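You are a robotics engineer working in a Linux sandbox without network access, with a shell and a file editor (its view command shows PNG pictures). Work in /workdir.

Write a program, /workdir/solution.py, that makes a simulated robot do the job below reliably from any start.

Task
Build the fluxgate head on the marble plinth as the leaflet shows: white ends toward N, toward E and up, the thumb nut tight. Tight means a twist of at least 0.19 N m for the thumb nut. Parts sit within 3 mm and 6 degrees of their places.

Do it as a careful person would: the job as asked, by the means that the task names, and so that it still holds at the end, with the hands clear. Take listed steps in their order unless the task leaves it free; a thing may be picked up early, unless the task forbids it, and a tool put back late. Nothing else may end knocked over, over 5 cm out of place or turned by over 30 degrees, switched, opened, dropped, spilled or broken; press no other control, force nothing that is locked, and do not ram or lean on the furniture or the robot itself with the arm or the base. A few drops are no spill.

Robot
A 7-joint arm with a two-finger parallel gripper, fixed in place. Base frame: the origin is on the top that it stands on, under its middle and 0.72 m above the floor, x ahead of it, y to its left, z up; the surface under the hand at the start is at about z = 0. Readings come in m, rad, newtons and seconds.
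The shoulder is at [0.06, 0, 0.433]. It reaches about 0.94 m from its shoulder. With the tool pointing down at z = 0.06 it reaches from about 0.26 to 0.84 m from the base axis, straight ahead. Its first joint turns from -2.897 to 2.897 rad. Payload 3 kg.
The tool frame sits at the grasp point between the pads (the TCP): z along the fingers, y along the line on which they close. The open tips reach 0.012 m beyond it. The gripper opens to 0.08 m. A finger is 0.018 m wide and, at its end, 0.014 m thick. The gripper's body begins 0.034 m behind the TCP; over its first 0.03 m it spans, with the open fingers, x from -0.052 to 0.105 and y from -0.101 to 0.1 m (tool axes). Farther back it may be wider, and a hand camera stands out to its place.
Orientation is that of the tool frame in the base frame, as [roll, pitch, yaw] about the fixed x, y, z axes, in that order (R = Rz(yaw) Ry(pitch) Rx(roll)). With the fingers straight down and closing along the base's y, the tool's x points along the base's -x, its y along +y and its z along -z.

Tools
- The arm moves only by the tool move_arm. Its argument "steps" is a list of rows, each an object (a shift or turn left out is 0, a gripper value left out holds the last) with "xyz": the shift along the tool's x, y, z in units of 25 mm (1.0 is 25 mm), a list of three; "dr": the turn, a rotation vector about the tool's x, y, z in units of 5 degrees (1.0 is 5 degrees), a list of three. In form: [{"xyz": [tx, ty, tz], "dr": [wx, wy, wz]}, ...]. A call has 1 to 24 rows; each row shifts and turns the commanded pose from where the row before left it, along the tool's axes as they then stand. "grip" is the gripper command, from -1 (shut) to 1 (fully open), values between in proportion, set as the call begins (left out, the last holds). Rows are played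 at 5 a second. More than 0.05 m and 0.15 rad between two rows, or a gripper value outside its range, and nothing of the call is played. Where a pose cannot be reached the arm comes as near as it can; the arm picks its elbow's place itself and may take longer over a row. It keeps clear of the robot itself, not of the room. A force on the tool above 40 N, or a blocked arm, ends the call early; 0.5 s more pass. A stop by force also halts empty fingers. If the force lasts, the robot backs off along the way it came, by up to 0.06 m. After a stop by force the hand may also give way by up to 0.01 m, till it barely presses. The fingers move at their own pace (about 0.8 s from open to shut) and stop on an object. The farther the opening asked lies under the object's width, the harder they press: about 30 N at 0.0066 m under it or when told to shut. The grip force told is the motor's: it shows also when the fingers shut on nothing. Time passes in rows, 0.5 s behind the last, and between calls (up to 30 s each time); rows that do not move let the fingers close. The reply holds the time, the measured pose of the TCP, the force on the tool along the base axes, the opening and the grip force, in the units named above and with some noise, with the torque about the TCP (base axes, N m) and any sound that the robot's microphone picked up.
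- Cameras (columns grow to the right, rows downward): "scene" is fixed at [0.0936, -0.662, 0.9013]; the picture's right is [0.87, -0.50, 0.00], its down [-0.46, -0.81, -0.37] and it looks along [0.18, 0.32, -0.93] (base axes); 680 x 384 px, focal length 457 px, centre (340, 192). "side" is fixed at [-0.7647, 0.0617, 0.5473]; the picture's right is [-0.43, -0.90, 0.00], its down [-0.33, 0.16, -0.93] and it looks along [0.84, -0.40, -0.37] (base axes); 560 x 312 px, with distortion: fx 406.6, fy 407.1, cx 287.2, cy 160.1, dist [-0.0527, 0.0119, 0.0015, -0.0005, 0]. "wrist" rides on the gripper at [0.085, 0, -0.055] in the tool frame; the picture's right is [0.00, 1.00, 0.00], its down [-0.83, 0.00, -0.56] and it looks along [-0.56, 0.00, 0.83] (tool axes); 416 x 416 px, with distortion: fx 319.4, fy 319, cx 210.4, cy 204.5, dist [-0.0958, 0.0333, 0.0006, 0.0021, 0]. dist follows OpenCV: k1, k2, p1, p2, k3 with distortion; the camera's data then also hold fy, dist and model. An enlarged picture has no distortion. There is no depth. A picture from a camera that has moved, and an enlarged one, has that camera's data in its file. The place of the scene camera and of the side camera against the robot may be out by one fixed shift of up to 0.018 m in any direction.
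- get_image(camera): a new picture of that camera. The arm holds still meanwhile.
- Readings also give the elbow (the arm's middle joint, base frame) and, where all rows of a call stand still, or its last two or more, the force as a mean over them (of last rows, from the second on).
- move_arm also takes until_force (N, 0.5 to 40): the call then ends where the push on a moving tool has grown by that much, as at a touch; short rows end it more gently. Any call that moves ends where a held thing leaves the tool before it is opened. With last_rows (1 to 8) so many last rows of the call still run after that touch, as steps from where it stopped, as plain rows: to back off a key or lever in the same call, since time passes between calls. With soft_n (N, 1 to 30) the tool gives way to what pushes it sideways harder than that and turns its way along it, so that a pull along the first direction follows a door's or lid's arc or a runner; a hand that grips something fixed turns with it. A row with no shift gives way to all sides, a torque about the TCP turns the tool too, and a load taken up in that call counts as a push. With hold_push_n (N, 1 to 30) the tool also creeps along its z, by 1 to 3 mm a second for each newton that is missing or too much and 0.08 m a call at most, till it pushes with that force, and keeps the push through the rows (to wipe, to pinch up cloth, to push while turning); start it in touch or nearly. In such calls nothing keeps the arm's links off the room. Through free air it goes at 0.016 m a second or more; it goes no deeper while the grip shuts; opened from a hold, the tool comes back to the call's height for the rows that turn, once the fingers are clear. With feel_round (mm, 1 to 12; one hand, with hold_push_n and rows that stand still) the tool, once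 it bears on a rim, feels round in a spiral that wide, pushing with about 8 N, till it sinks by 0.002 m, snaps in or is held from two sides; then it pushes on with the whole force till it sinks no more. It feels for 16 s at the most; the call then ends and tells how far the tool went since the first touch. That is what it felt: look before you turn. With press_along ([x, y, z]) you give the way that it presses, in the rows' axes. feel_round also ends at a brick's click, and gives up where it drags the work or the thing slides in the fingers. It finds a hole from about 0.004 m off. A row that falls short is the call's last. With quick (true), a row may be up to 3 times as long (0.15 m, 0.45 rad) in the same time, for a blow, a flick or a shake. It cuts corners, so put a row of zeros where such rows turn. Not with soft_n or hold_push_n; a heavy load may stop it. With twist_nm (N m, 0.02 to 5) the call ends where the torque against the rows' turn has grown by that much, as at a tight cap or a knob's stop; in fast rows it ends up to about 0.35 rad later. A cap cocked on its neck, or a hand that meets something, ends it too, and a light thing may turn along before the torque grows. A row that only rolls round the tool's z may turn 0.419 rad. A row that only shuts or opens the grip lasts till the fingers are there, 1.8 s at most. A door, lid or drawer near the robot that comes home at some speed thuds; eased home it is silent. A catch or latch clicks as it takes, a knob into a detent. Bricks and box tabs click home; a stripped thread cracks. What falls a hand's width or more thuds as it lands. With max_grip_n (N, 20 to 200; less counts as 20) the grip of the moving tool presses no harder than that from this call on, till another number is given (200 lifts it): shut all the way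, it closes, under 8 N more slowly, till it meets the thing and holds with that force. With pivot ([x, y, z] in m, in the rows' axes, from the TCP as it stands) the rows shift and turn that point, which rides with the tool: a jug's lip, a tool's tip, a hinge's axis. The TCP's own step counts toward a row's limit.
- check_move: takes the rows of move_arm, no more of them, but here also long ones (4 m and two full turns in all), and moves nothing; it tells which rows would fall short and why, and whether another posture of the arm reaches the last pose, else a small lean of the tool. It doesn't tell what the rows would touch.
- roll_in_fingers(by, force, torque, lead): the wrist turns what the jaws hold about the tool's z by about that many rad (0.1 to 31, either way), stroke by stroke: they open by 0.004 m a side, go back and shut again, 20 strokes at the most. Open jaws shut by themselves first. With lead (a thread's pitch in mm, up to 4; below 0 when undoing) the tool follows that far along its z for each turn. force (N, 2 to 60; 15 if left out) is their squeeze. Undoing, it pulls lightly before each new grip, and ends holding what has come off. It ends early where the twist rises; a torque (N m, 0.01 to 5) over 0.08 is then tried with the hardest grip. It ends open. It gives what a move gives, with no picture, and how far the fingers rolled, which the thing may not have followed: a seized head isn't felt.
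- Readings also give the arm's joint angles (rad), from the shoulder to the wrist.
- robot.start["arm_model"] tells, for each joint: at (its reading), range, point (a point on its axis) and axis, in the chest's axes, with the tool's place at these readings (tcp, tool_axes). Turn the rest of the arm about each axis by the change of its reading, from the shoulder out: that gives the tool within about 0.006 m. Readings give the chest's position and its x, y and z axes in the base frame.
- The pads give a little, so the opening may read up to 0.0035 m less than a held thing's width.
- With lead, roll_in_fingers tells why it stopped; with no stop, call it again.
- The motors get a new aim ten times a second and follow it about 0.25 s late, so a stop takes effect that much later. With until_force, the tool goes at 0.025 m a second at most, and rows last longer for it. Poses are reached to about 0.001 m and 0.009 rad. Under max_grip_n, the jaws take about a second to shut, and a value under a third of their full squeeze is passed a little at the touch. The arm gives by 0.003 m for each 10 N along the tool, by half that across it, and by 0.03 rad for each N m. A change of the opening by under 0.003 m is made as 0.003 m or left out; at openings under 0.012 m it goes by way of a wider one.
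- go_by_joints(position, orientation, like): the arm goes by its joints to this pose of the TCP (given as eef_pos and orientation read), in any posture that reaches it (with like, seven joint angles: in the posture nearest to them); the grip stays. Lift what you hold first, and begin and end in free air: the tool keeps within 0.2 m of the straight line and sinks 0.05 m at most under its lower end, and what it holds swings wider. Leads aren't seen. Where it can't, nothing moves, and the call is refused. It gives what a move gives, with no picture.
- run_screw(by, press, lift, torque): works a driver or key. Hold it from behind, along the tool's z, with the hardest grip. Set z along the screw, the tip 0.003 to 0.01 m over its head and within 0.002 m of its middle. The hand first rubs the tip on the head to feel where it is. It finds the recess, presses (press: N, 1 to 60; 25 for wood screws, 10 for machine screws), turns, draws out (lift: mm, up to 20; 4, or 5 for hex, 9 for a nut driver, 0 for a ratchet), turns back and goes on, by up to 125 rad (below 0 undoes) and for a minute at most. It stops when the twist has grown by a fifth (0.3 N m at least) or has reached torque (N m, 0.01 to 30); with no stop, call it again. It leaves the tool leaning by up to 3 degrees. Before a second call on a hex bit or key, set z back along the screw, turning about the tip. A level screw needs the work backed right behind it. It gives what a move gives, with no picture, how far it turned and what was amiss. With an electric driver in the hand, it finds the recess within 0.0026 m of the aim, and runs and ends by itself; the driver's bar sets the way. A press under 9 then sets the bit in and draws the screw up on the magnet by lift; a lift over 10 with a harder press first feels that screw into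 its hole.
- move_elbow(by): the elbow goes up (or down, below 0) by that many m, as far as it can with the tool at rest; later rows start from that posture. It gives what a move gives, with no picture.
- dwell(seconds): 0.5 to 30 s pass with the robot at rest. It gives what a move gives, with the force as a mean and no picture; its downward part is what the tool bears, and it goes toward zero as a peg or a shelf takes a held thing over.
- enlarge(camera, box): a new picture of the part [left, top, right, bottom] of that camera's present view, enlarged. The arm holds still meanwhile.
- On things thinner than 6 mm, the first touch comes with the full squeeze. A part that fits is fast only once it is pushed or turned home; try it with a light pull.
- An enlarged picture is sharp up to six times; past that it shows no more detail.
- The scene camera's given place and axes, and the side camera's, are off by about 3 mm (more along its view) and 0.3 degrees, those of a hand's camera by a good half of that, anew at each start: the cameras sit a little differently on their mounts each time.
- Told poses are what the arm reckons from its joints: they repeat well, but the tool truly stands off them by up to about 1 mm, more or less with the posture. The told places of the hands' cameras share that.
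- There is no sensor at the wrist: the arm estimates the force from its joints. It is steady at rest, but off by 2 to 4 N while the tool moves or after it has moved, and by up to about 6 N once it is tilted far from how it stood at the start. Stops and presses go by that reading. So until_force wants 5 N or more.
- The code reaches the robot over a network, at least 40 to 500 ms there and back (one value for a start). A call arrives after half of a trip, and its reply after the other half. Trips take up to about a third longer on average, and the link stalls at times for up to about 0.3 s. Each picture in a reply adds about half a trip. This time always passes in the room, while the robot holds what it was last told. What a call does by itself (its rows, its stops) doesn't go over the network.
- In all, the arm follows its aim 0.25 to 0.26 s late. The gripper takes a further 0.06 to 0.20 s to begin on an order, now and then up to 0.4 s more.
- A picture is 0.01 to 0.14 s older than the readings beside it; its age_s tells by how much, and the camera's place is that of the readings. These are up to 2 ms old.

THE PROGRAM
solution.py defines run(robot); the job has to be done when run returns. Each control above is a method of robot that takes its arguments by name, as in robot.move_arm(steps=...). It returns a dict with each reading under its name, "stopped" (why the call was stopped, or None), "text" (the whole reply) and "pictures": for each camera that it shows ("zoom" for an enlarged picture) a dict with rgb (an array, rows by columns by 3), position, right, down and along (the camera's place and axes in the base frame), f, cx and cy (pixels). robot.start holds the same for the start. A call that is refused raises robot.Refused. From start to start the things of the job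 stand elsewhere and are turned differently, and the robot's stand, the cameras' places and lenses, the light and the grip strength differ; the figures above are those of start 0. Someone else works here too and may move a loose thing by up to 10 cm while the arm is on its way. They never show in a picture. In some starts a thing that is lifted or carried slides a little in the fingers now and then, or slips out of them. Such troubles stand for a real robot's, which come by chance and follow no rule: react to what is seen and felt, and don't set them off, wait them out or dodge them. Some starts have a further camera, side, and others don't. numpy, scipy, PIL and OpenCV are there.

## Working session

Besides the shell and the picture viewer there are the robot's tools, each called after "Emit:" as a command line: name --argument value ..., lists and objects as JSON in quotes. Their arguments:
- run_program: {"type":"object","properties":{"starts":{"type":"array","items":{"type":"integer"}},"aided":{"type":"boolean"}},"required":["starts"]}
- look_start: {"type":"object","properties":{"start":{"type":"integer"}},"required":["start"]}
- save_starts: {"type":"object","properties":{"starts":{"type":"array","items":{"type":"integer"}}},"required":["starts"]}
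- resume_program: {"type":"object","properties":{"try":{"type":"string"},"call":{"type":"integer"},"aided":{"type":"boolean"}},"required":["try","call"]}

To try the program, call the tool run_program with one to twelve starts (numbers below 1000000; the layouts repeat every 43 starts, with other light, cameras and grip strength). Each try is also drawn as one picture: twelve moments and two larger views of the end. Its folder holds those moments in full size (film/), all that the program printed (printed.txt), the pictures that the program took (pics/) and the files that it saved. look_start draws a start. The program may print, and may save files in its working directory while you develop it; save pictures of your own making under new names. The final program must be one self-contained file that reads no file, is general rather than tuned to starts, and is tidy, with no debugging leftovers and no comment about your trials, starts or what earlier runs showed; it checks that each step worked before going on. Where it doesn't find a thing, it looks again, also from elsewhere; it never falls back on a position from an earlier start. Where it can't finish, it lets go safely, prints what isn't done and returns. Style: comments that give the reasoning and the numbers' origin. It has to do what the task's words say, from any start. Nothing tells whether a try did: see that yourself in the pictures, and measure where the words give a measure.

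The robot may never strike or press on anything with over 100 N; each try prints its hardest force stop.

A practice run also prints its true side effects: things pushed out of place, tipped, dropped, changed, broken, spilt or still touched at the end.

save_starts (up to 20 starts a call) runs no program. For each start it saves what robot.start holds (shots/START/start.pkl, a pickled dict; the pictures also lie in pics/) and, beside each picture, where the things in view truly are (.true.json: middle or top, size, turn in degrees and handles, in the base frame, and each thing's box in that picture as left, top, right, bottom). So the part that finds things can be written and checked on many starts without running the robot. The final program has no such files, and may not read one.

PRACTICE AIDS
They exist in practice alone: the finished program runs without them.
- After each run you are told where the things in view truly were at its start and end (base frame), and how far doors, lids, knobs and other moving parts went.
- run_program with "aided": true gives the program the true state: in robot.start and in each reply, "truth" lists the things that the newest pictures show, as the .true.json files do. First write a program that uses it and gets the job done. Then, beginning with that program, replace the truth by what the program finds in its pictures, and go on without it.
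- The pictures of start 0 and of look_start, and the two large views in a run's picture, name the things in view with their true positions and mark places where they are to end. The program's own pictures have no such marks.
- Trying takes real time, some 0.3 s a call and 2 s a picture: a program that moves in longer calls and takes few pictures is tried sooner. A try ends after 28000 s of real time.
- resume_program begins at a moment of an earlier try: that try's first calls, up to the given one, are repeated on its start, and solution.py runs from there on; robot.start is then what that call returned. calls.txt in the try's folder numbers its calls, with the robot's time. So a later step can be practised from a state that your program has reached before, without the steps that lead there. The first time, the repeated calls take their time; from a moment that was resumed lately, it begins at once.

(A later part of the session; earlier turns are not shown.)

```bash
cd /workdir && cat src/e_job.py
```

```text
# ---------------------------------------------------------------- the job

# What to look for: a shape, its pose over the table and the part's pose on it. At first the
# blue sensor stands in its block, and the strap lies on its rest. A fallen nut may lie on its disc.
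FLIP = frame(0.017 * UP, (np.pi, 0, 0))     # turns the nut over about the middle of its disc
SIGNS = {name: [(PARTS[name], lie, SAME) for lie in lies] for name, lies in LIES.items()}
SIGNS['blue sensor'].insert(0, (BLOCK, SAME, frame(0.005 * UP)))
SIGNS['clamp strap'].insert(0, (PARTS['clamp strap'], frame(0.014 * UP), SAME))
SIGNS['thumb nut'].append((PARTS['thumb nut'], frame(-0.004 * UP), FLIP))
HOLDERS = {'blue sensor': 'block', 'clamp strap': 'rest'}

# More plays for a fit. The pads leave a part free only along their faces.
IN_HAND = (3 * MM, 0.4 * MM, 2 * MM, 0.015, 0.06, 0.015)
IN_SEAT = (3 * MM,) * 3 + (0.06,) * 3
ANYHOW = (0.02,) * 3 + (0.3,) * 3
# Shares of an outline that lie on edges. A wrong pose can still have one whole side in place,
# which is half of it; glints and shadows may cost the true pose a fifth.
CLEAR, SURE = 0.6, 0.8
TIGHT = 0.19        # N m, as the task asks
TWIST = 0.3         # N m: what the nut gets if the grip allows, for a turning wrist reads only to about 0.1 N m


def holder(name, pose):
    """The place of the holder that a part's pose speaks for, if any."""
    if name == 'blue sensor' and pose[2, 2] > 0.98 and abs(pose[2, 3] - 0.005) < 0.0025:
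        return {'block': flat(*pose[:2, 3], 0)}
    if name == 'clamp strap' and pose[2, 2] > 0.995 and abs(pose[2, 3] - 0.014) < 0.003:
        return {'rest': flat(*pose[:2, 3], yaw_of(pose)) @ frame((0.002, 0, 0))}
    return {}


def top_up(name, pose):
    """A bar is the same after a quarter roll, the strap after half a roll: of these poses, the most upright."""
    middle = PARTS[name].middle
    rolls = all_round(1 if name in ROUND else 2 if name == 'clamp strap' else 4)
    return max((pose @ frame(middle, (roll, 0, 0)) @ frame(-middle) for roll in rolls), key=lambda same: same[2, 2])


def marks_toward(eye, pose, pivot=0.0):
    """A round part turned till its marks face a camera: about its axis, or about a line so far along its x."""
    return pose @ flat(pivot, 0, np.arctan2(*-apply(inv(pose), eye)[1::-1])) @ flat(-pivot, 0, 0)


def tumbles(name):
    """How a part may lie after a fall: the turns that its marks can tell apart, and those that only its outline can."""
    def tilts(*degrees):
        return [frame(turn=(0, tilt * DEG, 0)) for tilt in degrees]

    if name == 'thumb nut':
        turns, variants = headings([0]), [*tilts(0, 180), *headings(all_round(6), *tilts(35, 90))]
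    elif name == 'blue sensor':
        turns, variants = headings(all_round(48), *tilts(*range(0, 151, 10))), [SAME]
    else:
        turns = headings(all_round(48), *tilts(*range(-50, 51, 10)))
        variants = headings(all_round(2 if name == 'clamp strap' else 1),
                            *[frame(turn=(roll * DEG, 0, 0)) for roll in (0, 25, -25, 50, -50)])
    return turns, [frame(PARTS[name].middle) @ variant @ frame(-PARTS[name].middle) for variant in variants]


class Eye:
    """The hand's camera."""

    def __init__(self, arm):
        self.arm = arm
        self.wide = View(arm.robot.start['pictures']['wrist'])
        self.place = inv(arm.pose) @ self.wide.told
        self.mount = SAME

    def view(self, points=None, margin=0.01):
        """A picture without distortion: the whole view, or the part of it round some points."""
        size = self.wide.size
        low, side = np.zeros(2), size
        if points is not None:
            camera = self.arm.pose @ self.place
            pixels = self.wide.project(points, camera)
            pad = margin * self.wide.f / norm(points.mean(0) - camera[:3, 3])
            side = np.clip(np.ptp(pixels, axis=0).max() + 2 * pad, size / 5, size)
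            low = np.clip((pixels.min(0) + pixels.max(0) - side) / 2, 0, size - side)
        reply = self.arm.robot.enlarge(camera='wrist', box=[int(n) for n in (*low, *(low + side))])
        return View(reply['pictures']['zoom'], self.mount, [(hand_shape(self.arm.opening), self.arm.pose)])

    def facing(self, point, distance, yaw, pitch=0.0):
        """The tool's pose that has a point in the middle of the picture."""
        tool = pointing_down(yaw, pitch)
        return frame(point - apply(tool @ self.place, distance * UP)) @ tool


class Job:
    def __init__(self, robot):
        self.robot = robot
        self.arm = Arm(robot)
        self.eye = Eye(self.arm)
        self.places = {'table': SAME, 'stand': SAME}
        self.planner = Planner(self.arm, self.places)
        self.scene_mount = SAME
        self.load = None
        self.seated = []        # the parts that are in their seats
        self.falls = {}         # where the hand was when it lost a part
        self.barred = []        # grips that did not work: the tool's pose, and by what turn another has to differ

    # ------------------------------------------------------------ getting about

    def travel(self, way, opening=None, name=None):
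        """Takes the hand to the outer end of a way."""
        goal, opening = way[-1], opening or self.arm.opening
        if near(self.arm.pose, goal, 0.03, 0.2):
            return self.arm.move(goal)
        up, over, posture = self.planner.route(way, opening, name, self.load)
        if not near(self.arm.pose, up, 0.005):
            self.arm.move(up)
        if np.abs(over - posture).max() > 0.02:
            self.arm.swing(over)
        self.arm.swing(posture, goal)

    def look_at(self, point, distance, yaws, pitch=0.0):
        """Takes the hand's camera over a point, at the first of the tool's yaws that can be had. Tells if one could.

        Where the arm would be stretched or folded, the hand leans to keep the point in sight.
        """
        def off(pose):
            return max(norm((self.planner.aloft(pose, TRAVEL) - pose)[:2, 3]), 0.03)

        axis = apply(flat(0, 0, self.arm.chain.bearing(point)), (0, DEG, 0))
        for yaw in yaws:
            pose = min((frame(point, axis * lean) @ frame(-point) @ self.eye.facing(point, distance, yaw, pitch)
                        for lean in (0, -10, 10, -20, 20, -30)), key=off)
            try:
                self.travel([self.planner.aloft(pose, TRAVEL)])
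            except Setback:
                continue
            self.arm.rest()
            return True
        return False

    def circle(self, point):
        """Pictures of a point from three sides, as far as the arm gets there."""
        for turns in ((180, 160, 200), (80, 100, 60, 120), (280, 260, 240)):
            if self.look_at(point, 0.23, self.arm.chain.bearing(point) + np.array(turns) * DEG):
                yield self.eye.view()

    def overviews(self, scene=True):
        """Pictures of the whole work: the scene camera's, then the hand's from several sides."""
        def toward(turn):
            return flat(*self.arm.chain.shoulder[:2], max(bearing + turn * DEG, -150 * DEG))

        camera = View(self.robot.start['pictures']['scene']).pose
        bearing = self.arm.chain.bearing(self.places['plinth'][:3, 3] if 'plinth' in self.places
                                         else camera[:3, 3] - camera[:3, 2] * camera[2, 3] / camera[2, 2])
        if scene:
            # The arm steps aside to the right, over open floor; wall and leaflet are to the left.
            self.travel([toward(-80) @ frame((0.42, 0, 0.34)) @ pointing_down(np.pi)])
            yield View(self.robot.get_image(camera='scene')['pictures']['scene'], self.scene_mount)
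        for turn, radius in itertools.product((0, -30, 25), (0.4, 0.65, 0.25)):
            if self.look_at(apply(toward(turn), (radius, 0, 0)), 0.42,
                            [yaw_of(toward(turn)) + (np.pi if radius > 0.3 else np.pi / 2)], 15 * DEG):
                yield self.eye.view()

    def outlooks(self, point):
        """Pictures toward the back of the table, from high over a point."""
        for pitch, turn in itertools.product((-15, -3), (90, 120, 60, 150)):
            yaw = self.arm.chain.bearing(point) + turn * DEG
            if self.look_at(apply(flat(*point[:2], yaw), (0.33, 0, 0.1)), 0.55, [yaw + np.pi], pitch * DEG):
                yield self.eye.view()

    # ------------------------------------------------------------ seeing

    def others(self, *but):
        """What may hide a thing or stand behind it."""
        things = self.planner.things('table', 'wall', *but)
        if self.load and self.load.name not in but:
            things.append((PARTS[self.load.name], self.arm.pose @ self.load.held))
        return things

    def survey(self):
        """Finds the plinth and the leaflet, calibrates the cameras, and notes where the parts seem to be."""
        self.spot_plinth(View(self.robot.start['pictures']['scene']))
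        scene, rough = self.overlook()
        glance = self.find_leaflet(scene)
        for _ in range(4):
            views, before = self.calibrate(), rough
            plinth = self.places['plinth']
            scene, rough = self.overlook()
            if views and near(before, rough, 8 * MM):       # else someone has moved it meanwhile
                break
        else:
            raise Stuck('the plinth could not be measured')
        # The scene camera is off by as much as the plinth is in its picture.
        shift = frame((plinth[:3, 3] - rough[:3, 3]) * (1, 1, 0))
        scene.pose = shift @ scene.pose
        if not scene.hand:
            self.scene_mount = inv(scene.told) @ scene.pose
        self.places['plinth'] = plinth
        views += [scene, glance] if glance.hand else [scene]
        leaflet = (SAME if glance.hand else shift) @ self.places['leaflet']
        leaflet = fit(views, LEAFLET, leaflet, self.others('leaflet'), reaches=(12, 8, 5))[0]
        self.places.update(leaflet=leaflet, wall=leaflet)
        for view in itertools.chain([scene], self.overviews(scene=False)):
            self.spot_parts(view)
            if all(name in self.places for name in PARTS):
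                break

    def overlook(self):
        """A picture that shows the plinth, and the plinth's place in it."""
        for view in self.overviews():
            if self.spot_plinth(view):
                return view, self.places['plinth']
        raise Stuck('the plinth was not found')

    def find_leaflet(self, overview):
        """Notes the leaflet, which the arm has to keep clear of. Gives the picture that shows it best."""
        plinth, turns = self.places['plinth'][:3, 3], headings(all_round(120))
        best = 0.7, None        # a match that is off by one of its panels still has many marks in place
        for view in itertools.chain([overview], self.outlooks(plinth)):
            for score, pose in search([view], LEAFLET.marks, turns, plinth, 0.55, [(STAND, SAME)], 0.008):
                if score > best[0] and apply(inv(pose), plinth)[1] < -0.15:      # it faces the plinth
                    best = score, view
                    self.places.update(leaflet=pose, wall=pose)
            if best[0] > 0.82:
                break
        if best[1] is None:
            raise Stuck('the leaflet was not found')
        return best[1]

    def spot_plinth(self, view, known=False):
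        """Seeks the plinth in a picture, and tells whether it is there.

        Once known it is sought only near its old heading, for half of it looks much the same after a quarter turn.
        """
        marks, yaws, others = PLINTH.marks, all_round(72), self.others('plinth', *self.seated)
        if known:
            yaws = yaw_of(self.places['plinth']) + np.arange(-40, 41, 4) * DEG
        for name in self.seated[-1:]:       # the topmost part's marks, for those that the parts cover
            marks = [(look, apply(SEATS[name], points)) for look, points in PARTS[name].marks] + marks[-4:]
        for score, guess in search([view], marks, headings(yaws), self.arm.chain.shoulder, 0.8, others)[:2]:
            on_it = [(PARTS[name], guess @ SEATS[name]) for name in self.seated]
            pose, share, _ = fit([view], PLINTH, guess, others + on_it, reaches=(6, 4, 3, 2, 1.5))
            if share > CLEAR and (known or score > 0.55):
                self.put_plinth(pose)
                return True
        return False

    def spot_parts(self, view):
        """Notes the loose parts that an overview shows beyond doubt, with nearly all of their marks in place."""
        for name in PARTS:
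            if name not in self.seated:
                for score, pose in self.candidates(name, view, self.places['plinth'][:3, 3], 0.5)[:1]:
                    if score > 0.85:
                        self.put(name, pose)

    def calibrate(self):
        """The plinth seen from three sides gives both its place and the camera's true mount. Gives the pictures."""
        views = list(self.circle(apply(self.places['plinth'], 0.05 * UP)))
        if len(views) < 2 or not self.spot_plinth(views[0], known=True):
            return []
        level = flat(*self.places['plinth'][:2, 3], yaw_of(self.places['plinth']))
        plinth, share, mount = fit(views, PLINTH, level, reaches=(5, 3, 2, 1.2, 0.8), mount=SAME)
        if share < CLEAR:
            return []
        self.places['plinth'], self.eye.mount = plinth, mount
        return views

    def sight_plinth(self, views):
        """Measures the plinth anew; if it is not where it was, finds it again."""
        old = self.places['plinth']
        pose, share, _ = fit(views, PLINTH, flat(*old[:2, 3], yaw_of(old)), self.others('plinth'))
        if share < CLEAR:
            for view in itertools.chain(views[:1], self.overviews(scene=not self.load)):
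                if self.spot_plinth(view, known=True):
                    break
            raise Setback('the plinth was not where it had been')
        self.put_plinth(pose)

    def put_plinth(self, pose):
        """Notes the plinth's place; what is already on it goes along."""
        self.places['plinth'] = pose
        self.places.update({name: pose @ SEATS[name] for name in self.seated})

    def put(self, name, pose):
        pose = top_up(name, pose)
        self.places.update({name: pose, **holder(name, pose)})

    def candidates(self, name, view, around, reach):
        """(likeness, pose) of what may be the part in a picture, the likeliest first."""
        others, found = self.others(name, HOLDERS.get(name)), []
        for rank, (shape, lie, offset) in enumerate(SIGNS[name]):
            yaws = all_round(1 if shape is BLOCK else 12 if upright(name, lie) else 72)
            for score, pose in search([view], shape.marks, headings(yaws, lie), around, reach, others)[:2]:
                if shape is PARTS['blue sensor'] and upright(name, lie):        # the rod stands behind its marks
                    pose = marks_toward(view.eye, pose, -5.5 * MM)
                found.append((score - 0.03 * rank, pose @ offset))
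< truncated lines 293-357 >
...          clues = [(0.85, self.falls.get(name, plinth)), (0.7, plinth)]
                clues += [(score, apply(pose, PARTS[name].middle))
                          for score, pose in self.candidates(name, view, plinth, 0.55)[:2]]
                for score, point in sorted(clues, key=lambda clue: -clue[0]):
                    if score > 0.6 and all(norm(point - old) > 0.06 for old in tried):
                        tried.append(point)
                        if self.examine(name, point):
                            return True
        raise Stuck(f'the {name} is nowhere to be seen')

    def sight_load(self, views):
        """Measures how the part sits in the fingers, where it may have slid or swung."""
        name, tool = self.load.name, self.arm.pose
        shape = PARTS[name]
        pose, share, _ = fit(views, shape, tool @ self.load.held, self.others(name), IN_HAND, tool)
        guesses = [pose @ FLIP] if name == 'thumb nut' else []
        for z in range(-6, 22, 3) if share < SURE else ():      # a guess for each depth, of which the marks tell little
            slides = np.array([tool @ frame((x * MM, 0, z * MM), (0, swing * DEG, 0)) @ self.load.held
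                               for x, swing in itertools.product(range(-30, 31, 3), range(-60, 61, 5))])
            guesses.append(slides[likeness(views[0], shape.marks, slides).argmax()])
        least = share + 0.08
        for guess in guesses:
            other, better, _ = fit(views, shape, guess, self.others(name), IN_HAND, tool)
            if better > max(share, least):
                pose, share = other, better
        if share < CLEAR * 0.8:
            raise Misgrip(f'the {name} does not sit square in the fingers')
        self.load = self.load._replace(held=inv(tool) @ pose)

    def seems_home(self, name):
        """Whether a part lies in its seat. One camera tells a distance along its sight only half as well."""
        shape = PARTS[name]
        views = [self.eye.view(), self.eye.view(apply(self.places[name], shape.corners))]
        self.sight_plinth(views)
        seat = self.places[name]
        pose, share, _ = fit(views, shape, seat, self.others(name), IN_SEAT)
        self.places[name] = pose
        middle = apply(seat, shape.middle)
        off, sight = apply(pose, shape.middle) - middle, (middle - views[0].eye) / norm(middle - views[0].eye)
        axis = 2 if name in ROUND else 0
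        return (share > CLEAR and norm(off - sight * (off @ sight) / 2) < 2.5 * MM
                and angle(pose[:3, axis], seat[:3, axis]) < 5 * DEG)

    def confirm(self, name):
        """Looks at a part that was put in, in doubt from other sides too. Tells whether it counts as seated."""
        self.seated.append(name)
        self.put_plinth(self.places['plinth'])
        self.arm.rest()
        heading = yaw_of(self.arm.pose)
        for turn in (0, 90, -90):
            middle = apply(self.places['plinth'] @ SEATS[name], PARTS[name].middle)
            if turn == 0 or self.look_at(middle, 0.2, heading + (turn + np.array([0, 30, -30])) * DEG):
                with suppress(Setback):
                    if self.seems_home(name):
                        return True
        self.seated.remove(name)
        return False

    # ------------------------------------------------------------ handling

    def reach(self, name):
        """Takes the hand over a part and gives a grip on it, chosen by what the hand's camera sees there."""
        seen = False
        for _ in range(12):
            grip = self.planner.choose(name, self.barred) if name in self.places else None
            if grip is None:
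                seen = self.draw_out(name) if seen else self.find(name)
                continue
            way = self.planner.approach(grip.tool)
            if not near(self.arm.pose, way[2], 0.03, 0.2) or not seen:
                self.travel(way, grip.opening, name)
            if not seen:
                seen = self.sight(name)
            elif self.arm.can_follow(way[1], way[0], *self.planner.lift(grip.tool)[1:]):
                return grip
            else:
                self.barred.append((grip.tool, 4 * DEG))
        raise Setback(f'the hand cannot get at the {name}')

    def draw_out(self, name):
        """Draws a part that the fingers cannot get round into the open. Tells whether it is seen there."""
        self.barred.clear()
        tool, shift = self.planner.drag(name)
        point = apply(self.places[name], PARTS[name].middle) + shift
        self.arm.open_to(0)
        self.travel(self.planner.approach(raised(tool, 0.004)), name=name)
        self.arm.creep(raised(tool, 0.007))
        if self.arm.feel(raised(tool, -0.005), force=6.0):
            self.arm.play([frame(shift) @ self.arm.pose], 3 * MM, hold_push_n=7)
        self.arm.move(*self.planner.approach(self.arm.pose)[1:], step=0.012)
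        return self.examine(name, point)

    def close_in(self, name, grip):
        """Takes the open fingers down round a part. It is measured once more on the way, for it may have been moved."""
        before = self.places[name]
        self.arm.open_to(grip.opening)
        self.arm.creep(backed(grip.tool, POISE))
        if (not self.sight(name) or not near(before, self.places[name], 5 * MM)
                or angle(before[:3, 2], self.places[name][:3, 2]) > 8 * DEG):
            raise Setback(f'the {name} has moved')
        tool = frame((self.places[name][:3, 3] - before[:3, 3]) * (1, 1, 0)) @ grip.tool
        self.arm.creep(backed(tool, POISE - 0.004))
        self.arm.play([backed(tool, POISE - 0.007), tool], 3 * MM, until_force=8.0)
        if not near(self.arm.pose, tool, 2.5 * MM):
            raise Setback(f'the fingers met something on the way to the {name}')
        return tool

    def pick(self, name):
        grip = self.reach(name)
        noted = self.places[name]
        try:
            tool = self.close_in(name, grip)
            self.arm.open_to(0)
            if not self.holds(grip.width):
                self.arm.open_to(grip.opening)
                raise Setback(f'the fingers did not close on the {name}')
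        except Setback:
            # All is to be looked over again. If the part was as noted, the grip and its like are to blame.
            self.barred.append((grip.tool, (30 if near(self.places.pop(name, SAME), noted, 5 * MM) else 4) * DEG))
            _, poise, hover = self.planner.approach(grip.tool)
            self.arm.move(*([poise, hover] if self.arm.pose[2, 3] < poise[2, 3] else [hover]))
            raise
        # The pads centre the part along y; along x and z it lies off by as much as the hand did.
        held = frame((inv(self.arm.pose) @ tool)[:3, 3] * (1, 0, 1)) @ grip.held
        self.load = Load(name, grip.width, marks_toward(self.eye.place[:3, 3], held) if name in ROUND else held)
        del self.places[name]
        _, clear, hover = self.planner.lift(tool)
        self.arm.creep(clear)
        self.arm.move(hover, step=0.012)
        self.arm.rest()
        self.sight_load([self.eye.view(apply(self.arm.pose @ self.load.held, PARTS[name].corners), 0.02)])

    def holds(self, width):
        return -4.5 * MM < self.arm.opening - width < 3 * MM        # the pads give by up to 3.5 mm

    def release(self):
        name, width, held = self.load
        self.places[name] = self.arm.pose @ held
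        self.arm.open_to(width + 0.005)
        self.load = None
        self.arm.move(*self.planner.entrance(self.arm.pose, name)[1:], step=0.012)

    def set_aside(self):
        """Lays the load on the table, as a rule to take it again in a better grip."""
        tool, name = self.planner.layby(self.load), self.load.name
        self.travel(self.planner.entrance(tool, name), self.load.width, name)
        self.arm.feel(raised(tool, ENTRY[name]), raised(tool, -0.004), force=6.0)
        self.release()
        if all(angle(self.places[name][2, :3], lie[2, :3]) > 10 * DEG for lie in LIES[name]):     # it tips or rolls
            self.examine(name, apply(self.places[name], PARTS[name].middle))

    def aim(self, tool):
        """Measures the load and the plinth in the same pictures, and corrects the tool's berth by that."""
        name, _, held = self.load
        spot = inv(self.places['plinth']) @ tool @ held
        self.arm.rest()
        corners = np.vstack([apply(pose @ held, PARTS[name].corners) for pose in (self.arm.pose, tool)])
        views = [self.eye.view(), self.eye.view(corners)]
        self.sight_load(views)
        self.sight_plinth(views)
        aimed = self.places['plinth'] @ spot @ inv(self.load.held)
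        if not near(aimed, tool, 4 * MM, 4 * DEG):
            raise Setback(f'the {name} has slid in the fingers, or the plinth has shifted')
        return aimed

    def seat(self, tool):
        """Brings the load into its seat, with the tool in the given berth; the nut only onto its thread."""
        name = self.load.name
        self.travel(self.planner.entrance(tool, name), self.load.width, name)
        tool = self.aim(tool)
        self.arm.creep(raised(tool, ENTRY[name] + 0.03), raised(tool, ENTRY[name] + 0.004))
        tool = self.aim(tool)
        self.arm.creep(raised(tool, ENTRY[name]))
        if not (self.thread(tool) if name == 'thumb nut' else self.lower(tool)):
            self.arm.move(raised(tool, ENTRY[name]), step=0.005)
            raise Setback(f'the {name} did not go in')

    def lower(self, tool):
        """Lowers the load till it bears, and tells whether that is at the berth.

        A part that has missed its seat stays at least 4 mm higher. There the robot feels
        for the opening; the strap passes two in a row, the blue sensor and the stud.
        """
        def height():
            return self.arm.pose[2, 3] - tool[2, 3]

        for _ in range(2):
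            self.arm.feel(raised(tool, height() - 0.002), raised(tool, -0.004))
            rim = height()
            if rim < 2.5 * MM or not self.holds(self.load.width):
                break
            self.arm.feel_round()
            if height() > rim - 2 * MM:
                break
            tool = raised(self.arm.pose, -height())
        return height() < 2.5 * MM and self.holds(self.load.width)

    def thread(self, tool):
        """Slides the nut down to the thread and turns it on under a light push, till it stands a light pull."""
        if not self.lower(raised(tool, THREAD)):
            return False
        self.arm.play([self.arm.pose @ flat(0, 0, FIRST_TURN)], 0.025, hold_push_n=5, max_grip_n=SQUEEZE)
        height = self.arm.pose[2, 3]
        self.arm.feel(raised(self.arm.pose, 0.005), force=5.0)
        return self.arm.pose[2, 3] - height < 3 * MM and self.holds(self.load.width)

    def tighten(self):
        """Runs the threaded nut down, and tells whether it then stands the twist asked for."""
        # The pads are long enough to be set low, with 2 mm left for following the thread in one call.
        height = self.arm.pose[2, 3] - (THREAD - 2 * MM)
        left, self.load = 2 * np.pi * THREAD / PITCH - FIRST_TURN, None
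        for _ in range(12):
            left -= self.arm.roll(np.clip(left + 2, 3, 13), TWIST)      # a call has time for 15 rad
            # The strokes tilt the hand a little, and wind up the forearm and the wrist. These get 1 rad of room.
            back = np.clip(max(self.arm.joints[4], 0) + self.arm.joints[6] + 1 - self.arm.chain.limits[6, 1], 0, 3)
            self.arm.open_to(0.04)
            square = frame((*self.arm.pose[:2, 3], height)) @ pointing_down(yaw_of(self.arm.pose) + back)
            self.arm.play([square], 2 * MM)
            # The knurl has 12 facets, and the pads bite best as they leave one. Ten nudges
            # of 3 degrees try all of a facet; two of them have to meet the twist.
            if left < np.pi and sorted(self.arm.nudge(3 * DEG) for _ in range(10))[-2] >= TIGHT:
                return True
        return False

    # ------------------------------------------------------------ the steps

    def take_stock(self):
        """After a setback: notes whether the load is gone, and then takes the fingers up."""
        self.arm.rest()
        if self.load and not self.holds(self.load.width):
            self.falls[self.load.name] = self.arm.pose[:3, 3] * (1, 1, 0) + 0.03 * UP
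            self.load = None
            self.arm.play([raised(self.arm.pose, 0.03)], 0.01)

    def install(self, name):
        """Puts a part in, going back a step for whatever does not work. The nut is only started on its thread."""
        troubles = 0        # with the present grip
        for _ in range(16):
            try:
                if not self.load:
                    troubles = 0
                    self.pick(name)
                berths = self.planner.seatings(self.load) if troubles < 3 else []
                if not berths:
                    self.set_aside()
                    continue
                self.seat(berths[0][1])
                if name == 'thumb nut':
                    return
                self.release()
                if self.confirm(name):
                    return
                print(f'Once more: the {name} is not in its seat.')
            except (Setback, self.robot.Refused) as setback:
                print(f'Once more: {setback}.')
                troubles += 3 if isinstance(setback, Misgrip) else 1
                self.take_stock()
        raise Stuck(f'the {name} could not be put in')

    def build(self):
        self.survey()
        for name in PARTS:
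            self.install(name)
        if not self.tighten():
            raise Stuck('the thumb nut did not come tight')
        self.arm.move(*self.planner.entrance(self.arm.pose, 'thumb nut')[1:], step=0.012)
        if not self.confirm('thumb nut'):
            raise Stuck('the thumb nut is not seen at its place')

    def withdraw(self):
        """Lets go of what is still held, and takes the hand well clear."""
        self.take_stock()
        if self.load:
            with suppress(Setback):
                self.set_aside()
            self.take_stock()
        if self.load:       # it is set down on whatever is under it
            self.arm.feel(raised(self.arm.pose, -self.arm.pose[2, 3]), force=6.0)
        if self.arm.reply['finger_force'] > 5:
            self.arm.open_to(self.arm.opening + 0.012)
        out = raised(self.arm.pose, np.clip(TRAVEL - self.arm.pose[2, 3], 0, 0.03))
        self.arm.play([out, self.planner.aloft(out, TRAVEL + 0.04)], 0.015)


def run(robot):
    job = Job(robot)
    try:
        job.build()
    except Exception as reason:     # whatever it is, the hand has to let go and get clear
        print(f'Stopped: {reason}.')
    with suppress(Stuck, robot.Refused):
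        job.withdraw()
    missing = [name for name in PARTS if name not in job.seated]
    print(f'Not done: {", ".join(missing)}.' if missing else 'The head is built and the thumb nut is tight.')
```

```bash
cd /workdir && sed -n 245,335p src/e_job.py
```

```text
        """Notes the loose parts that an overview shows beyond doubt, with nearly all of their marks in place."""
        for name in PARTS:
            if name not in self.seated:
                for score, pose in self.candidates(name, view, self.places['plinth'][:3, 3], 0.5)[:1]:
                    if score > 0.85:
                        self.put(name, pose)

    def calibrate(self):
        """The plinth seen from three sides gives both its place and the camera's true mount. Gives the pictures."""
        views = list(self.circle(apply(self.places['plinth'], 0.05 * UP)))
        if len(views) < 2 or not self.spot_plinth(views[0], known=True):
            return []
        level = flat(*self.places['plinth'][:2, 3], yaw_of(self.places['plinth']))
        plinth, share, mount = fit(views, PLINTH, level, reaches=(5, 3, 2, 1.2, 0.8), mount=SAME)
        if share < CLEAR:
            return []
        self.places['plinth'], self.eye.mount = plinth, mount
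        return views

    def sight_plinth(self, views):
        """Measures the plinth anew; if it is not where it was, finds it again."""
        old = self.places['plinth']
        pose, share, _ = fit(views, PLINTH, flat(*old[:2, 3], yaw_of(old)), self.others('plinth'))
        if share < CLEAR:
            for view in itertools.chain(views[:1], self.overviews(scene=not self.load)):
                if self.spot_plinth(view, known=True):
                    break
            raise Setback('the plinth was not where it had been')
        self.put_plinth(pose)

    def put_plinth(self, pose):
        """Notes the plinth's place; what is already on it goes along."""
        self.places['plinth'] = pose
        self.places.update({name: pose @ SEATS[name] for name in self.seated})

    def put(self, name, pose):
        pose = top_up(name, pose)
        self.places.update({name: pose, **holder(name, pose)})

    def candidates(self, name, view, around, reach):
        """(likeness, pose) of what may be the part in a picture, the likeliest first."""
        others, found = self.others(name, HOLDERS.get(name)), []
        for rank, (shape, lie, offset) in enumerate(SIGNS[name]):
            yaws = all_round(1 if shape is BLOCK else 12 if upright(name, lie) else 72)
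            for score, pose in search([view], shape.marks, headings(yaws, lie), around, reach, others)[:2]:
                if shape is PARTS['blue sensor'] and upright(name, lie):        # the rod stands behind its marks
                    pose = marks_toward(view.eye, pose, -5.5 * MM)
                found.append((score - 0.03 * rank, pose @ offset))
        return sorted(found, key=lambda candidate: -candidate[0])

    def match(self, name, views, guesses, play):
        """Notes the part at the guess that fits best, of near equals the first, and tells whether any fits."""
        shape, best, least = PARTS[name], None, CLEAR
        for guess in guesses:
            under = holder(name, guess)
            others = self.others(name, *under) + [(SHAPES[key], pose) for key, pose in under.items()]
            pose, share, _ = fit(views, shape, guess, others, play)
            if share > least and apply(pose, shape.corners)[:, 2].min() > -2 * MM:
                best, least = pose, share + 0.03
                if share > SURE and len(views) == 1 and name != 'thumb nut':    # that looks much the same upside down
                    break
        self.places.pop(name, None)
        if best is not None:
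            self.put(name, best)
        return name in self.places

    def sight(self, name):
        """Measures a part that the hand is over. Tells whether it was there."""
        self.arm.rest()
        shape, old = PARTS[name], self.places[name]
        for reach in (0.025, 0.16):
            view = self.eye.view(apply(old, shape.corners) if reach < 0.1 else None, reach)
            found = self.candidates(name, view, apply(old, shape.middle), reach + shape.radius / 2)
            if self.match(name, [view], [old] + [pose for score, pose in found[:3] if score > 0.7], ON_TABLE):
                return True
        return False

    def examine(self, name, point):
        """Seeks a part that may lie anyhow near a point, also on other things. Tells whether it is there."""
        self.places.pop(name, None)
        self.arm.open_to(0.08)      # out of the camera's way
        views = list(self.circle(point))
        if len(views) < 2:
            return False
        turns, variants = tumbles(name)
        heights = np.arange(0.008, 0.12, 0.004)     # from the table to the top of the head
        found = search(views, PARTS[name].marks, turns, point, 0.12, self.others(name), 0.004, heights)
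        plain = [pose for view in views for score, pose in self.candidates(name, view, point, 0.12)[:1] if score > 0.7]
        there = self.match(name, views, plain + [pose @ variant for _, pose in found for variant in variants], ANYHOW)
        for key in HOLDERS.values():
            if key in self.places and norm(self.places[key][:3, 3] - point) < 0.12:
```

```bash
cd /workdir && cat src/c_arm.py src/b_vision.py
```

```text
# ---------------------------------------------------------------- the arm

# The pads slip on the nut's knurl at about 0.012 N m for each newton of grip, and so act as a clutch.
SQUEEZE = 30


def pose_of(reply):
    return frame(reply['eef_pos'], Rotation.from_euler('xyz', reply['orientation']).as_rotvec())


class Chain:
    """The arm's joints, as the robot's own model tells them."""

    def __init__(self, start):
        model = start['arm_model']
        chest = frame(start['chest position'])
        chest[:3, :3] = np.transpose(start['chest axes'])
        self.at, self.limits = np.array(model['at']), np.array(model['range'])
        self.points = apply(chest, model['point'])
        self.axes = model['axis'] @ chest[:3, :3].T / norm(model['axis'], axis=1, keepdims=True)
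        self.tool = pose_of(start)
        self.shoulder = self.points[0]

    def place(self, joints):
        """The tool's pose, and each joint's point and axis."""
        pose, points, axes = np.eye(4), [], []
        for point, axis, turn in zip(self.points, self.axes, joints - self.at):
            points.append(apply(pose, point))
            axes.append(pose[:3, :3] @ axis)
            about = frame(turn=axis * turn)
            about[:3, 3] = point - about[:3, :3] @ point
            pose = pose @ about
        return pose @ self.tool, np.array(points), np.array(axes)

    def bearing(self, point):
        return np.arctan2(*(point - self.shoulder)[1::-1])

    def guess(self, pose, swivel=0.0):
        """A posture to solve from, with the elbow straight up or swung aside."""
        bearing, middle = self.bearing(pose[:3, 3]), self.limits[6].mean()
        wrist = middle + (bearing - yaw_of(pose) - middle) % (2 * np.pi) - np.pi
        return np.array([bearing - 0.7 * swivel, 0.4, swivel, 2.0, 0, np.pi - 2.4, wrist])

    def spans(self, pose):
        """Whether the arm is long enough: 0.72 m to the wrist, which is 0.21 m behind the TCP and 0.088 m aside."""
        *across, along = apply(inv(pose), self.shoulder) + 0.21 * UP
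        return np.hypot(norm(across) - 0.088, along) < 0.72

    def solve(self, pose, joints, slack=0.03):
        """Joint angles for a pose near the given ones, the third joint kept; None if out of reach."""
        if not self.spans(pose):
            return None
        joints, free = np.array(joints, float), [0, 1, 3, 4, 5, 6]
        for _ in range(25):
            tool, points, axes = self.place(joints)
            miss = np.r_[pose[:3, 3] - tool[:3, 3], 0.3 * turn_of(pose @ inv(tool))]    # 1 rad as 0.3 m
            if norm(miss) < 0.3 * MM:
                return joints if self.slack(joints) > slack else None
            jacobian = np.c_[np.cross(axes, tool[:3, 3] - points), 0.3 * axes][free]
            step = np.linalg.solve(jacobian @ jacobian.T + 1e-5 * np.eye(6), jacobian @ miss)
            joints[free] += step / max(1, np.abs(step).max() / 0.4)
        return None

    def slack(self, joints):
        """How far (rad) the joints are from their limits, and the elbow from straight (0.47 rad)."""
        return min((joints - self.limits[:, 0]).min(), (self.limits[:, 1] - joints).min(), joints[3] - 0.55)

    def balls(self, joints):
        """Balls that hold the upper arm, the forearm and the wrist."""
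        tool, points, _ = self.place(joints)
        spine = np.array([*points[[1, 2, 3, 4]], apply(tool, (0, 0, -0.22)), apply(tool, (0, 0, -0.13))])
        radii = np.array([0.08, 0.08, 0.1, 0.1, 0.055, 0.05])
        return (np.linspace(spine[:-1], spine[1:], 6).reshape(-1, 3), np.linspace(radii[:-1], radii[1:], 6).ravel())


class Arm:
    """Moves the tool to poses, and keeps the newest readings."""

    def __init__(self, robot):
        self.robot = robot
        self.chain = Chain(robot.start)
        self.note(robot.start)

    def note(self, reply):
        self.reply, self.pose = reply, pose_of(reply)
        self.joints, self.opening = np.array(reply['joint angles']), reply['grip_width']
        return reply['stopped']

    def rows(self, path, step):
        """From the measured pose, so that each move makes up for what friction left over from the last."""
        poses = [self.pose] + stations([self.pose, *path], step)
        changes = [inv(a) @ b for a, b in zip(poses, poses[1:])]
        return [{'xyz': (c[:3, 3] / 0.025).tolist(), 'dr': (turn_of(c) / (5 * DEG)).tolist()} for c in changes]

    def can_follow(self, *path):
        return not self.robot.check_move(steps=self.rows(path, 0.03)[:24]).get('would fall short')

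    def play(self, path, step, **options):
        """Gives the reason if the move was stopped."""
        rows = self.rows(path, step)
        for first in range(0, len(rows), 24):
            if self.note(self.robot.move_arm(steps=rows[first:first + 24], **options)):
                break
        return self.reply['stopped']

    def move(self, *path, step=0.025, **options):
        """Straight legs through free air."""
        stopped = self.play(path, step, **options)
        if stopped or not near(self.pose, path[-1], 0.005):
            raise Setback(f'the hand did not get through: {stopped or "it fell short"}')

    def creep(self, *path):
        """Close to other things: at 25 mm/s, and ready to stop at a touch. The force reads up to 6 N off."""
        self.move(*path, until_force=10.0)

    def feel(self, *path, force=7.0):
        """Along a path until something resists. A stop comes 0.25 s late: at 7 mm/s that adds some 5 N."""
        return self.play(path, 1.4 * MM, until_force=force)

    def feel_round(self):
        """Presses down lightly and lets the robot seek the opening in a spiral, but not shove the plinth."""
        self.note(self.robot.move_arm(steps=[{}] * 5, hold_push_n=8, feel_round=4, until_force=20.0,
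                                      press_along=(-self.pose[2, :3]).tolist()))

    def roll(self, by, torque):
        """Turns the thumb nut on, stroke by stroke, till the torque is felt. Gives how far the fingers went."""
        self.note(self.robot.roll_in_fingers(by=by, force=SQUEEZE, lead=PITCH / MM, torque=torque))
        return self.reply['fingers rolled']

    def nudge(self, turn):
        """Grips, turns about the tool's z and lets go. Gives the twist that stood against the turn.

        The joints' friction adds to the reading, but stays as it is while only the fingers open.
        """
        self.note(self.robot.move_arm(steps=[{}] * 8 + [{'dr': [0, 0, turn / (5 * DEG)]}], grip=-1))
        loaded = np.array(self.reply['ft_torque'])
        self.open_to(self.opening + 0.012)
        return (self.reply['ft_torque'] - loaded) @ self.pose[:3, 2]

    def swing(self, joints, pose=None):
        """By the joints, in legs short enough for the robot to take the way that was checked."""
        legs = np.linspace(self.joints, joints, int(np.abs(joints - self.joints)[:6].max()) + 2)[1:]
        for leg in legs:
            end = pose if pose is not None and np.allclose(leg, joints) else self.chain.place(leg)[0]
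            try:
                stopped = self.note(self.robot.go_by_joints(
                    position=end[:3, 3].tolist(), like=leg.tolist(),
                    orientation=Rotation.from_matrix(end[:3, :3]).as_euler('xyz').tolist()))
            except self.robot.Refused as refusal:
                stopped = refusal
            if stopped:
                raise Setback(f'the arm did not get there: {stopped}')

    def open_to(self, opening):
        """0 shuts. The rows give the fingers the 1.2 s that they may take."""
        self.note(self.robot.move_arm(steps=[{}] * 4, grip=min(opening / 0.04 - 1, 1.0)))

    def rest(self):
        self.note(self.robot.dwell(seconds=0.5))


# ---------------------------------------------------------------- pictures

class View:
    """A picture without distortion, and its camera.

    The mount corrects the camera's told place. The hand is what the picture shows of it, as a list of things.
    """

    def __init__(self, picture, mount=SAME, hand=()):
        self.hand = hand
        axes = np.c_[picture['right'], picture['down'], picture['along']]
        self.told = frame(picture['position'], Rotation.from_matrix(axes).as_rotvec())
        self.pose = self.told @ mount
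        self.f = picture['f']
        self.centre = np.array([picture['cx'], picture['cy']]) - 0.5     # pixels counted at their middles
        self.image = cv2.GaussianBlur(picture['rgb'].astype(np.float32), (0, 0), 0.8)
        self.size = np.array(self.image.shape[1::-1])
        self.looks = {}

    @property
    def eye(self):
        return self.pose[:3, 3]

    def project(self, points, pose=None):
        local = apply(inv(self.pose if pose is None else pose), points)
        return local[..., :2] / np.maximum(local[..., 2:], 1e-3) * self.f + self.centre

    def rays(self, pixels):
        rays = np.c_[(pixels - self.centre) / self.f, np.ones(len(pixels))] @ self.pose[:3, :3].T
        return rays / norm(rays, axis=1, keepdims=True)

    def shows(self, pixels, border=0):
        return ((pixels >= border) & (pixels <= self.size - 1 - border)).all(-1)

    def read(self, image, pixels):
        """An image's values at an (n, m, 2) array of pixels."""
        pixels = pixels.astype(np.float32)
        return np.concatenate([cv2.remap(image, pixels[i:i + 30000], None, cv2.INTER_LINEAR,
                                         borderMode=cv2.BORDER_REPLICATE)
                               for i in range(0, len(pixels), 30000)])

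    def look(self, name):
        """How much each pixel looks like a paint or a kind of paint, from 0 to 1."""
        if not self.looks:
            self.looks = self._sort_pixels()
        if name.startswith('not '):
            return 1 - self.looks[name[4:]]
        if name.startswith('label '):       # half of a label is its white letter, and a cradle may hide it
            return 0.3 + 0.7 * self.looks[name[6:]]
        return self.looks[name]

    def _sort_pixels(self):
        # Logarithms turn exposure and colour cast into offsets. The cast is taken
        # from the greyish pixels, the light from each pixel's wide neighbourhood.
        logs = np.log(self.image + 6)
        light = logs.mean(2)
        tint = (logs[..., 0] - logs[..., 1] / 2 - logs[..., 2] / 2) + 0.866j * (logs[..., 1] - logs[..., 2])
        grey = tint[(np.abs(tint) < 0.3) & (light >= np.median(light))]
        if len(grey):
            tint = tint - np.median(grey.real) - 1j * np.median(grey.imag)
        window = min(0.13 * self.f / max(self.eye[2], 0.05), self.size.min() * 0.8)
        small = cv2.resize((light * 40).astype(np.uint8), None, fx=0.25, fy=0.25, interpolation=cv2.INTER_AREA)
        light = light - cv2.resize(cv2.medianBlur(small, int(window / 8) * 2 + 1), tuple(self.size)) / 40

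        def ramp(values, low, high):
            return np.clip((values - low) / (high - low), 0, 1)

        def hue(degrees, spread, strong):
            off = np.angle(tint * np.exp(-1j * degrees * DEG)) / DEG
            return ramp(np.abs(off), 2 * spread, spread) * ramp(np.abs(tint), strong * 0.4, strong)

        grey = ramp(np.abs(tint), 0.4, 0.2)
        looks = {'red': hue(0, 9, 0.6), 'green': hue(140, 25, 0.35), 'blue': hue(218, 25, 0.4),
                 'brass': hue(44, 9, 0.55), 'wood': hue(33, 10, 0.45), 'warm': hue(30, 22, 0.45),
                 'brown': hue(16, 14, 0.35) * ramp(light, -0.1, -0.45), 'grey': grey * ramp(light, -0.6, -0.3),
                 'white': grey * ramp(light, -0.1, 0.25), 'black': grey * ramp(light, -0.25, -0.6),
                 'pale': grey * ramp(light, 0, 0.1), 'dim': ramp(light, 0, -0.12)}
        return {name: image.astype(np.float32) for name, image in looks.items()}


FAINT = 0.45     # a likeness under this is no sighting


def likeness(view, marks, poses):
    """How well the marks match at each pose: the geometric mean over their groups."""
    total, alive = np.zeros(len(poses)), np.arange(len(poses))
    for look, points in marks:
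        pixels = view.project(points @ poses[alive, :3, :3].swapaxes(1, 2) + poses[alive, None, :3, 3])
        values = np.where(view.shows(pixels), view.read(view.look(look), pixels), 0.3)
        total[alive] += np.log(0.05 + 0.95 * values.mean(1)) / len(marks)
        alive = alive[total[alive] > np.log(FAINT)]
        if not len(alive):
            break
    return np.exp(total)


def all_round(count):
    return np.arange(count) * 2 * np.pi / count


def headings(yaws, *lies):
    return np.array([flat(0, 0, yaw) @ lie for lie in lies or [SAME] for yaw in yaws])


def search(views, marks, turns, around, reach, others, step=0.003, heights=None):
    """The likeliest poses of a thing within reach of a point, as (likeness, pose) pairs, the best first.

    Its first mark is put on every spot of that look which the others neither hide nor take
    up, and the thing is tried there in each of the turns. The spots are as high as the turns
    have that mark, or at the given heights; to tell those apart, two views have to agree.
    """
    look, points = marks[0]
    anchors = turns[:, :3, :3] @ points[0] + turns[:, :3, 3]
    steps = np.arange(-reach, reach, step)
    spots = box(around[0] + steps, around[1] + steps, anchors[:1, 2] if heights is None else heights)
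    values = np.zeros((len(views), len(spots)))
    for row, view in zip(values, views):
        pixels = view.project(spots)
        row[:] = view.read(view.look(look), pixels[:, None])[:, 0] * view.shows(pixels)
        lit = row > 0.3
        row[lit] *= (cast([*others, *view.hand], view.eye, view.rays(pixels[lit]))[0]
                     > norm(spots[lit] - view.eye, axis=1) - 0.004)
    values = np.sort(values, axis=0)[-2:].min(0)
    spots = spots[np.argsort(-values)[:min(np.sum(values > 0.3), 20000)]]
    if not len(spots):
        return []
    scores = np.zeros((len(turns), len(spots)))
    for row, turn, anchor in zip(scores, turns, anchors):
        poses = np.tile(turn, (len(spots), 1, 1))
        poses[:, :3, 3] += spots - anchor
        row[:] = np.sort([likeness(view, marks, poses) for view in views], axis=0)[-2:].mean(0)
    found, turns = [], Rotation.from_matrix(turns[:, :3, :3])
    while len(found) < 3 and scores.max() > FAINT:
        row, column = np.unravel_index(scores.argmax(), scores.shape)
        close = norm(spots - spots[column], axis=1) < 0.03
        alike = (turns * turns[row].inv()).magnitude() < 0.4
        # The marks leave some play, so take the middle of the poses that do as well as the best.
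        rows, columns = np.nonzero((scores > scores.max() - 0.015) & close & alike[:, None])
        turn = turns[rows].mean()
        found.append((scores.max(), frame(spots[columns].mean(0) - turn.apply(points[0]), turn.as_rotvec())))
        scores[:, close] = 0
    return found


def outline(view, shape, pose, others):
    """Points of the shape where the picture should show one paint against another.

    Gives them in the shape's frame, with their pixels, the edges' normals there
    and the step in colour along these normals.
    """
    eye = apply(inv(pose), view.eye)
    edges = np.vstack([s.edges for s in shape.solids + shape.holes])
    normals = np.vstack([s.edge_normals for s in shape.solids + shape.holes])
    facing = np.einsum('nj,nkj->nk', eye - edges[:, 0], normals) > 0
    sharp = (normals[:, 0] * normals[:, 1]).sum(1) < 0.9
    edges = edges[(facing[:, 0] != facing[:, 1]) | sharp]
    ends = view.project(apply(pose, edges))
    along = ends[:, 1] - ends[:, 0]
    run = np.r_[0, np.cumsum(np.clip(norm(along, axis=1), 1e-6, 1500))]
    stops = np.arange(2, run[-1], 4.0)                  # a point every 4 pixels
    edge = np.searchsorted(run, stops) - 1
    share = ((stops - run[edge]) / np.diff(run)[edge])[:, None]
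    points = edges[edge, 0] * (1 - share) + edges[edge, 1] * share
    pixels = view.project(apply(pose, points))
    inside = view.shows(pixels, 4)
    points, pixels, along = points[inside], pixels[inside], along[edge][inside]
    across = along[:, ::-1] * (-1, 1) / np.maximum(norm(along, axis=1, keepdims=True), 1e-9)
    probes = np.vstack([pixels + across * d for d in (-0.1, 0.1, -2, 2)])
    depth, paint = (a.reshape(4, -1) for a in cast([(shape, pose), *others, *view.hand], view.eye, view.rays(probes)))
    keep = ((np.abs(depth[:2].min(0) - norm(points - eye, axis=1)) < 2.5 * MM) & (paint[0] != paint[1])
            & (paint[:2] == paint[2:]).all(0) & (paint != PAINT['robot']).all(0))
    return points[keep], pixels[keep], across[keep], (COLOURS[paint[1]] - COLOURS[paint[0]])[keep]


def find_edges(view, pixels, across, step, reach):
    """How far along its normal each edge truly lies (pixels), and how clear it is (0 to 1)."""
    offsets = np.arange(-reach - 1.0, reach + 2)
    line = pixels[:, None] + offsets[None, :, None] * across[:, None]
    sideways = (across[:, ::-1] * (1, -1))[:, None]
    colours = sum(view.read(view.image, line + d * sideways) for d in (-1.5, 0, 1.5)) / 3
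    either = (np.ptp(step, axis=1) < 0.15) & (np.abs(step.mean(1)) < 0.6)       # shaded white is darker than marble
    step = step - 0.7 * step.mean(1, keepdims=True)     # shadows change the light, not the tint
    step /= norm(step, axis=1, keepdims=True)
    slope = np.einsum('nmc,nc->nm', colours[:, 2:] - colours[:, :-2], step) / 2
    slope[either] = np.maximum(slope[either], -0.7 * slope[either])
    offsets = offsets[1:-1]
    peak = np.clip((slope * (1 - 0.3 * (offsets / reach) ** 2)).argmax(1), 1, len(offsets) - 2)
    before, at, after = (slope[np.arange(len(peak)), peak + d] for d in (-1, 0, 1))
    good = (at >= before) & (at >= after) & (at > 0.8)
    offset = offsets[peak] + 0.5 * (before - after) / np.minimum(before - 2 * at + after, -1e-6)
    return np.where(good, offset, 0), np.where(good, np.minimum(at / 4, 1), 0)


ON_TABLE = (0.02, 0.02, 0.5 * MM, 1e-4, 1e-4, 0.3)      # how freely a fit may shift (m) and turn (rad)
MOUNT_PLAY = (2 * MM,) * 3 + (0.2 * DEG,) * 3           # the hand camera's, as the robot's data give it
MODEL_PLAY = 0.2 * MM       # a model may be this much too full or too lean, which must not pass for distance


def fit(views, shape, pose, others=(), play=ON_TABLE, axes=None, reaches=(5, 3, 1.5, 0.8), mount=None):
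    """Moves a pose until the shape's outline lies on the pictures' edges.

    Edges are sought within each reach (mm) in turn. The play counts in the frame
    'axes' (upright at the shape's middle if left out). With a mount, the camera's
    mount is fitted too. Gives the pose, the share of the outline that was found
    in place, and the mount.
    """
    axes = frame(apply(pose, shape.middle)) if axes is None else axes
    offset = inv(axes) @ pose
    scale = np.r_[play, MODEL_PLAY / shape.radius, MOUNT_PLAY if mount is not None else ()]

    def state(x):
        x = x * scale
        return axes @ frame(x[:3], x[3:6]) @ offset, None if mount is None else mount @ frame(x[7:10], x[10:])

    def misses(x):
        """Each point's distance from its edge, in mm at the thing."""
        moved, camera = state(x)
        return np.concatenate([
            ((view.project(apply(moved, points + (points - shape.middle) * x[6] * scale[6]),
                           None if camera is None else view.told @ camera) - edge) * across).sum(1) * grain
            for view, points, edge, across, grain in found])

    def cost(x):
        # Cauchy's loss: a wrong edge pulls little. Neighbouring points err together, hence the 0.5.
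        miss = misses(x)
        return np.r_[np.sign(miss) * np.sqrt(np.log1p((miss / soft) ** 2)) * weights * 0.5, x]

    x = np.zeros(len(scale))
    for reach in reaches:
        moved, camera = state(x)
        found, weights = [], []
        for view in views:
            if camera is not None:
                view.pose = view.told @ camera
            points, pixels, across, step = outline(view, shape, moved, others)
            if len(points):
                grain = norm(apply(moved, shape.middle) - view.eye) / view.f / MM
                off, clear = find_edges(view, pixels, across, step, max(3, round(reach / grain)))
                found.append((view, points, pixels + off[:, None] * across, across, grain))
                weights.append(clear)
        if sum(map(len, weights)) < 15:
            return pose, 0.0, mount
        weights, soft = np.concatenate(weights), max(reach / 3.5, 0.5 * found[0][4])
        x = least_squares(cost, x, max_nfev=15).x
    moved, camera = state(x)
    return moved, np.mean((np.abs(misses(x)) < 2 * soft) & (weights > 0)), camera
```

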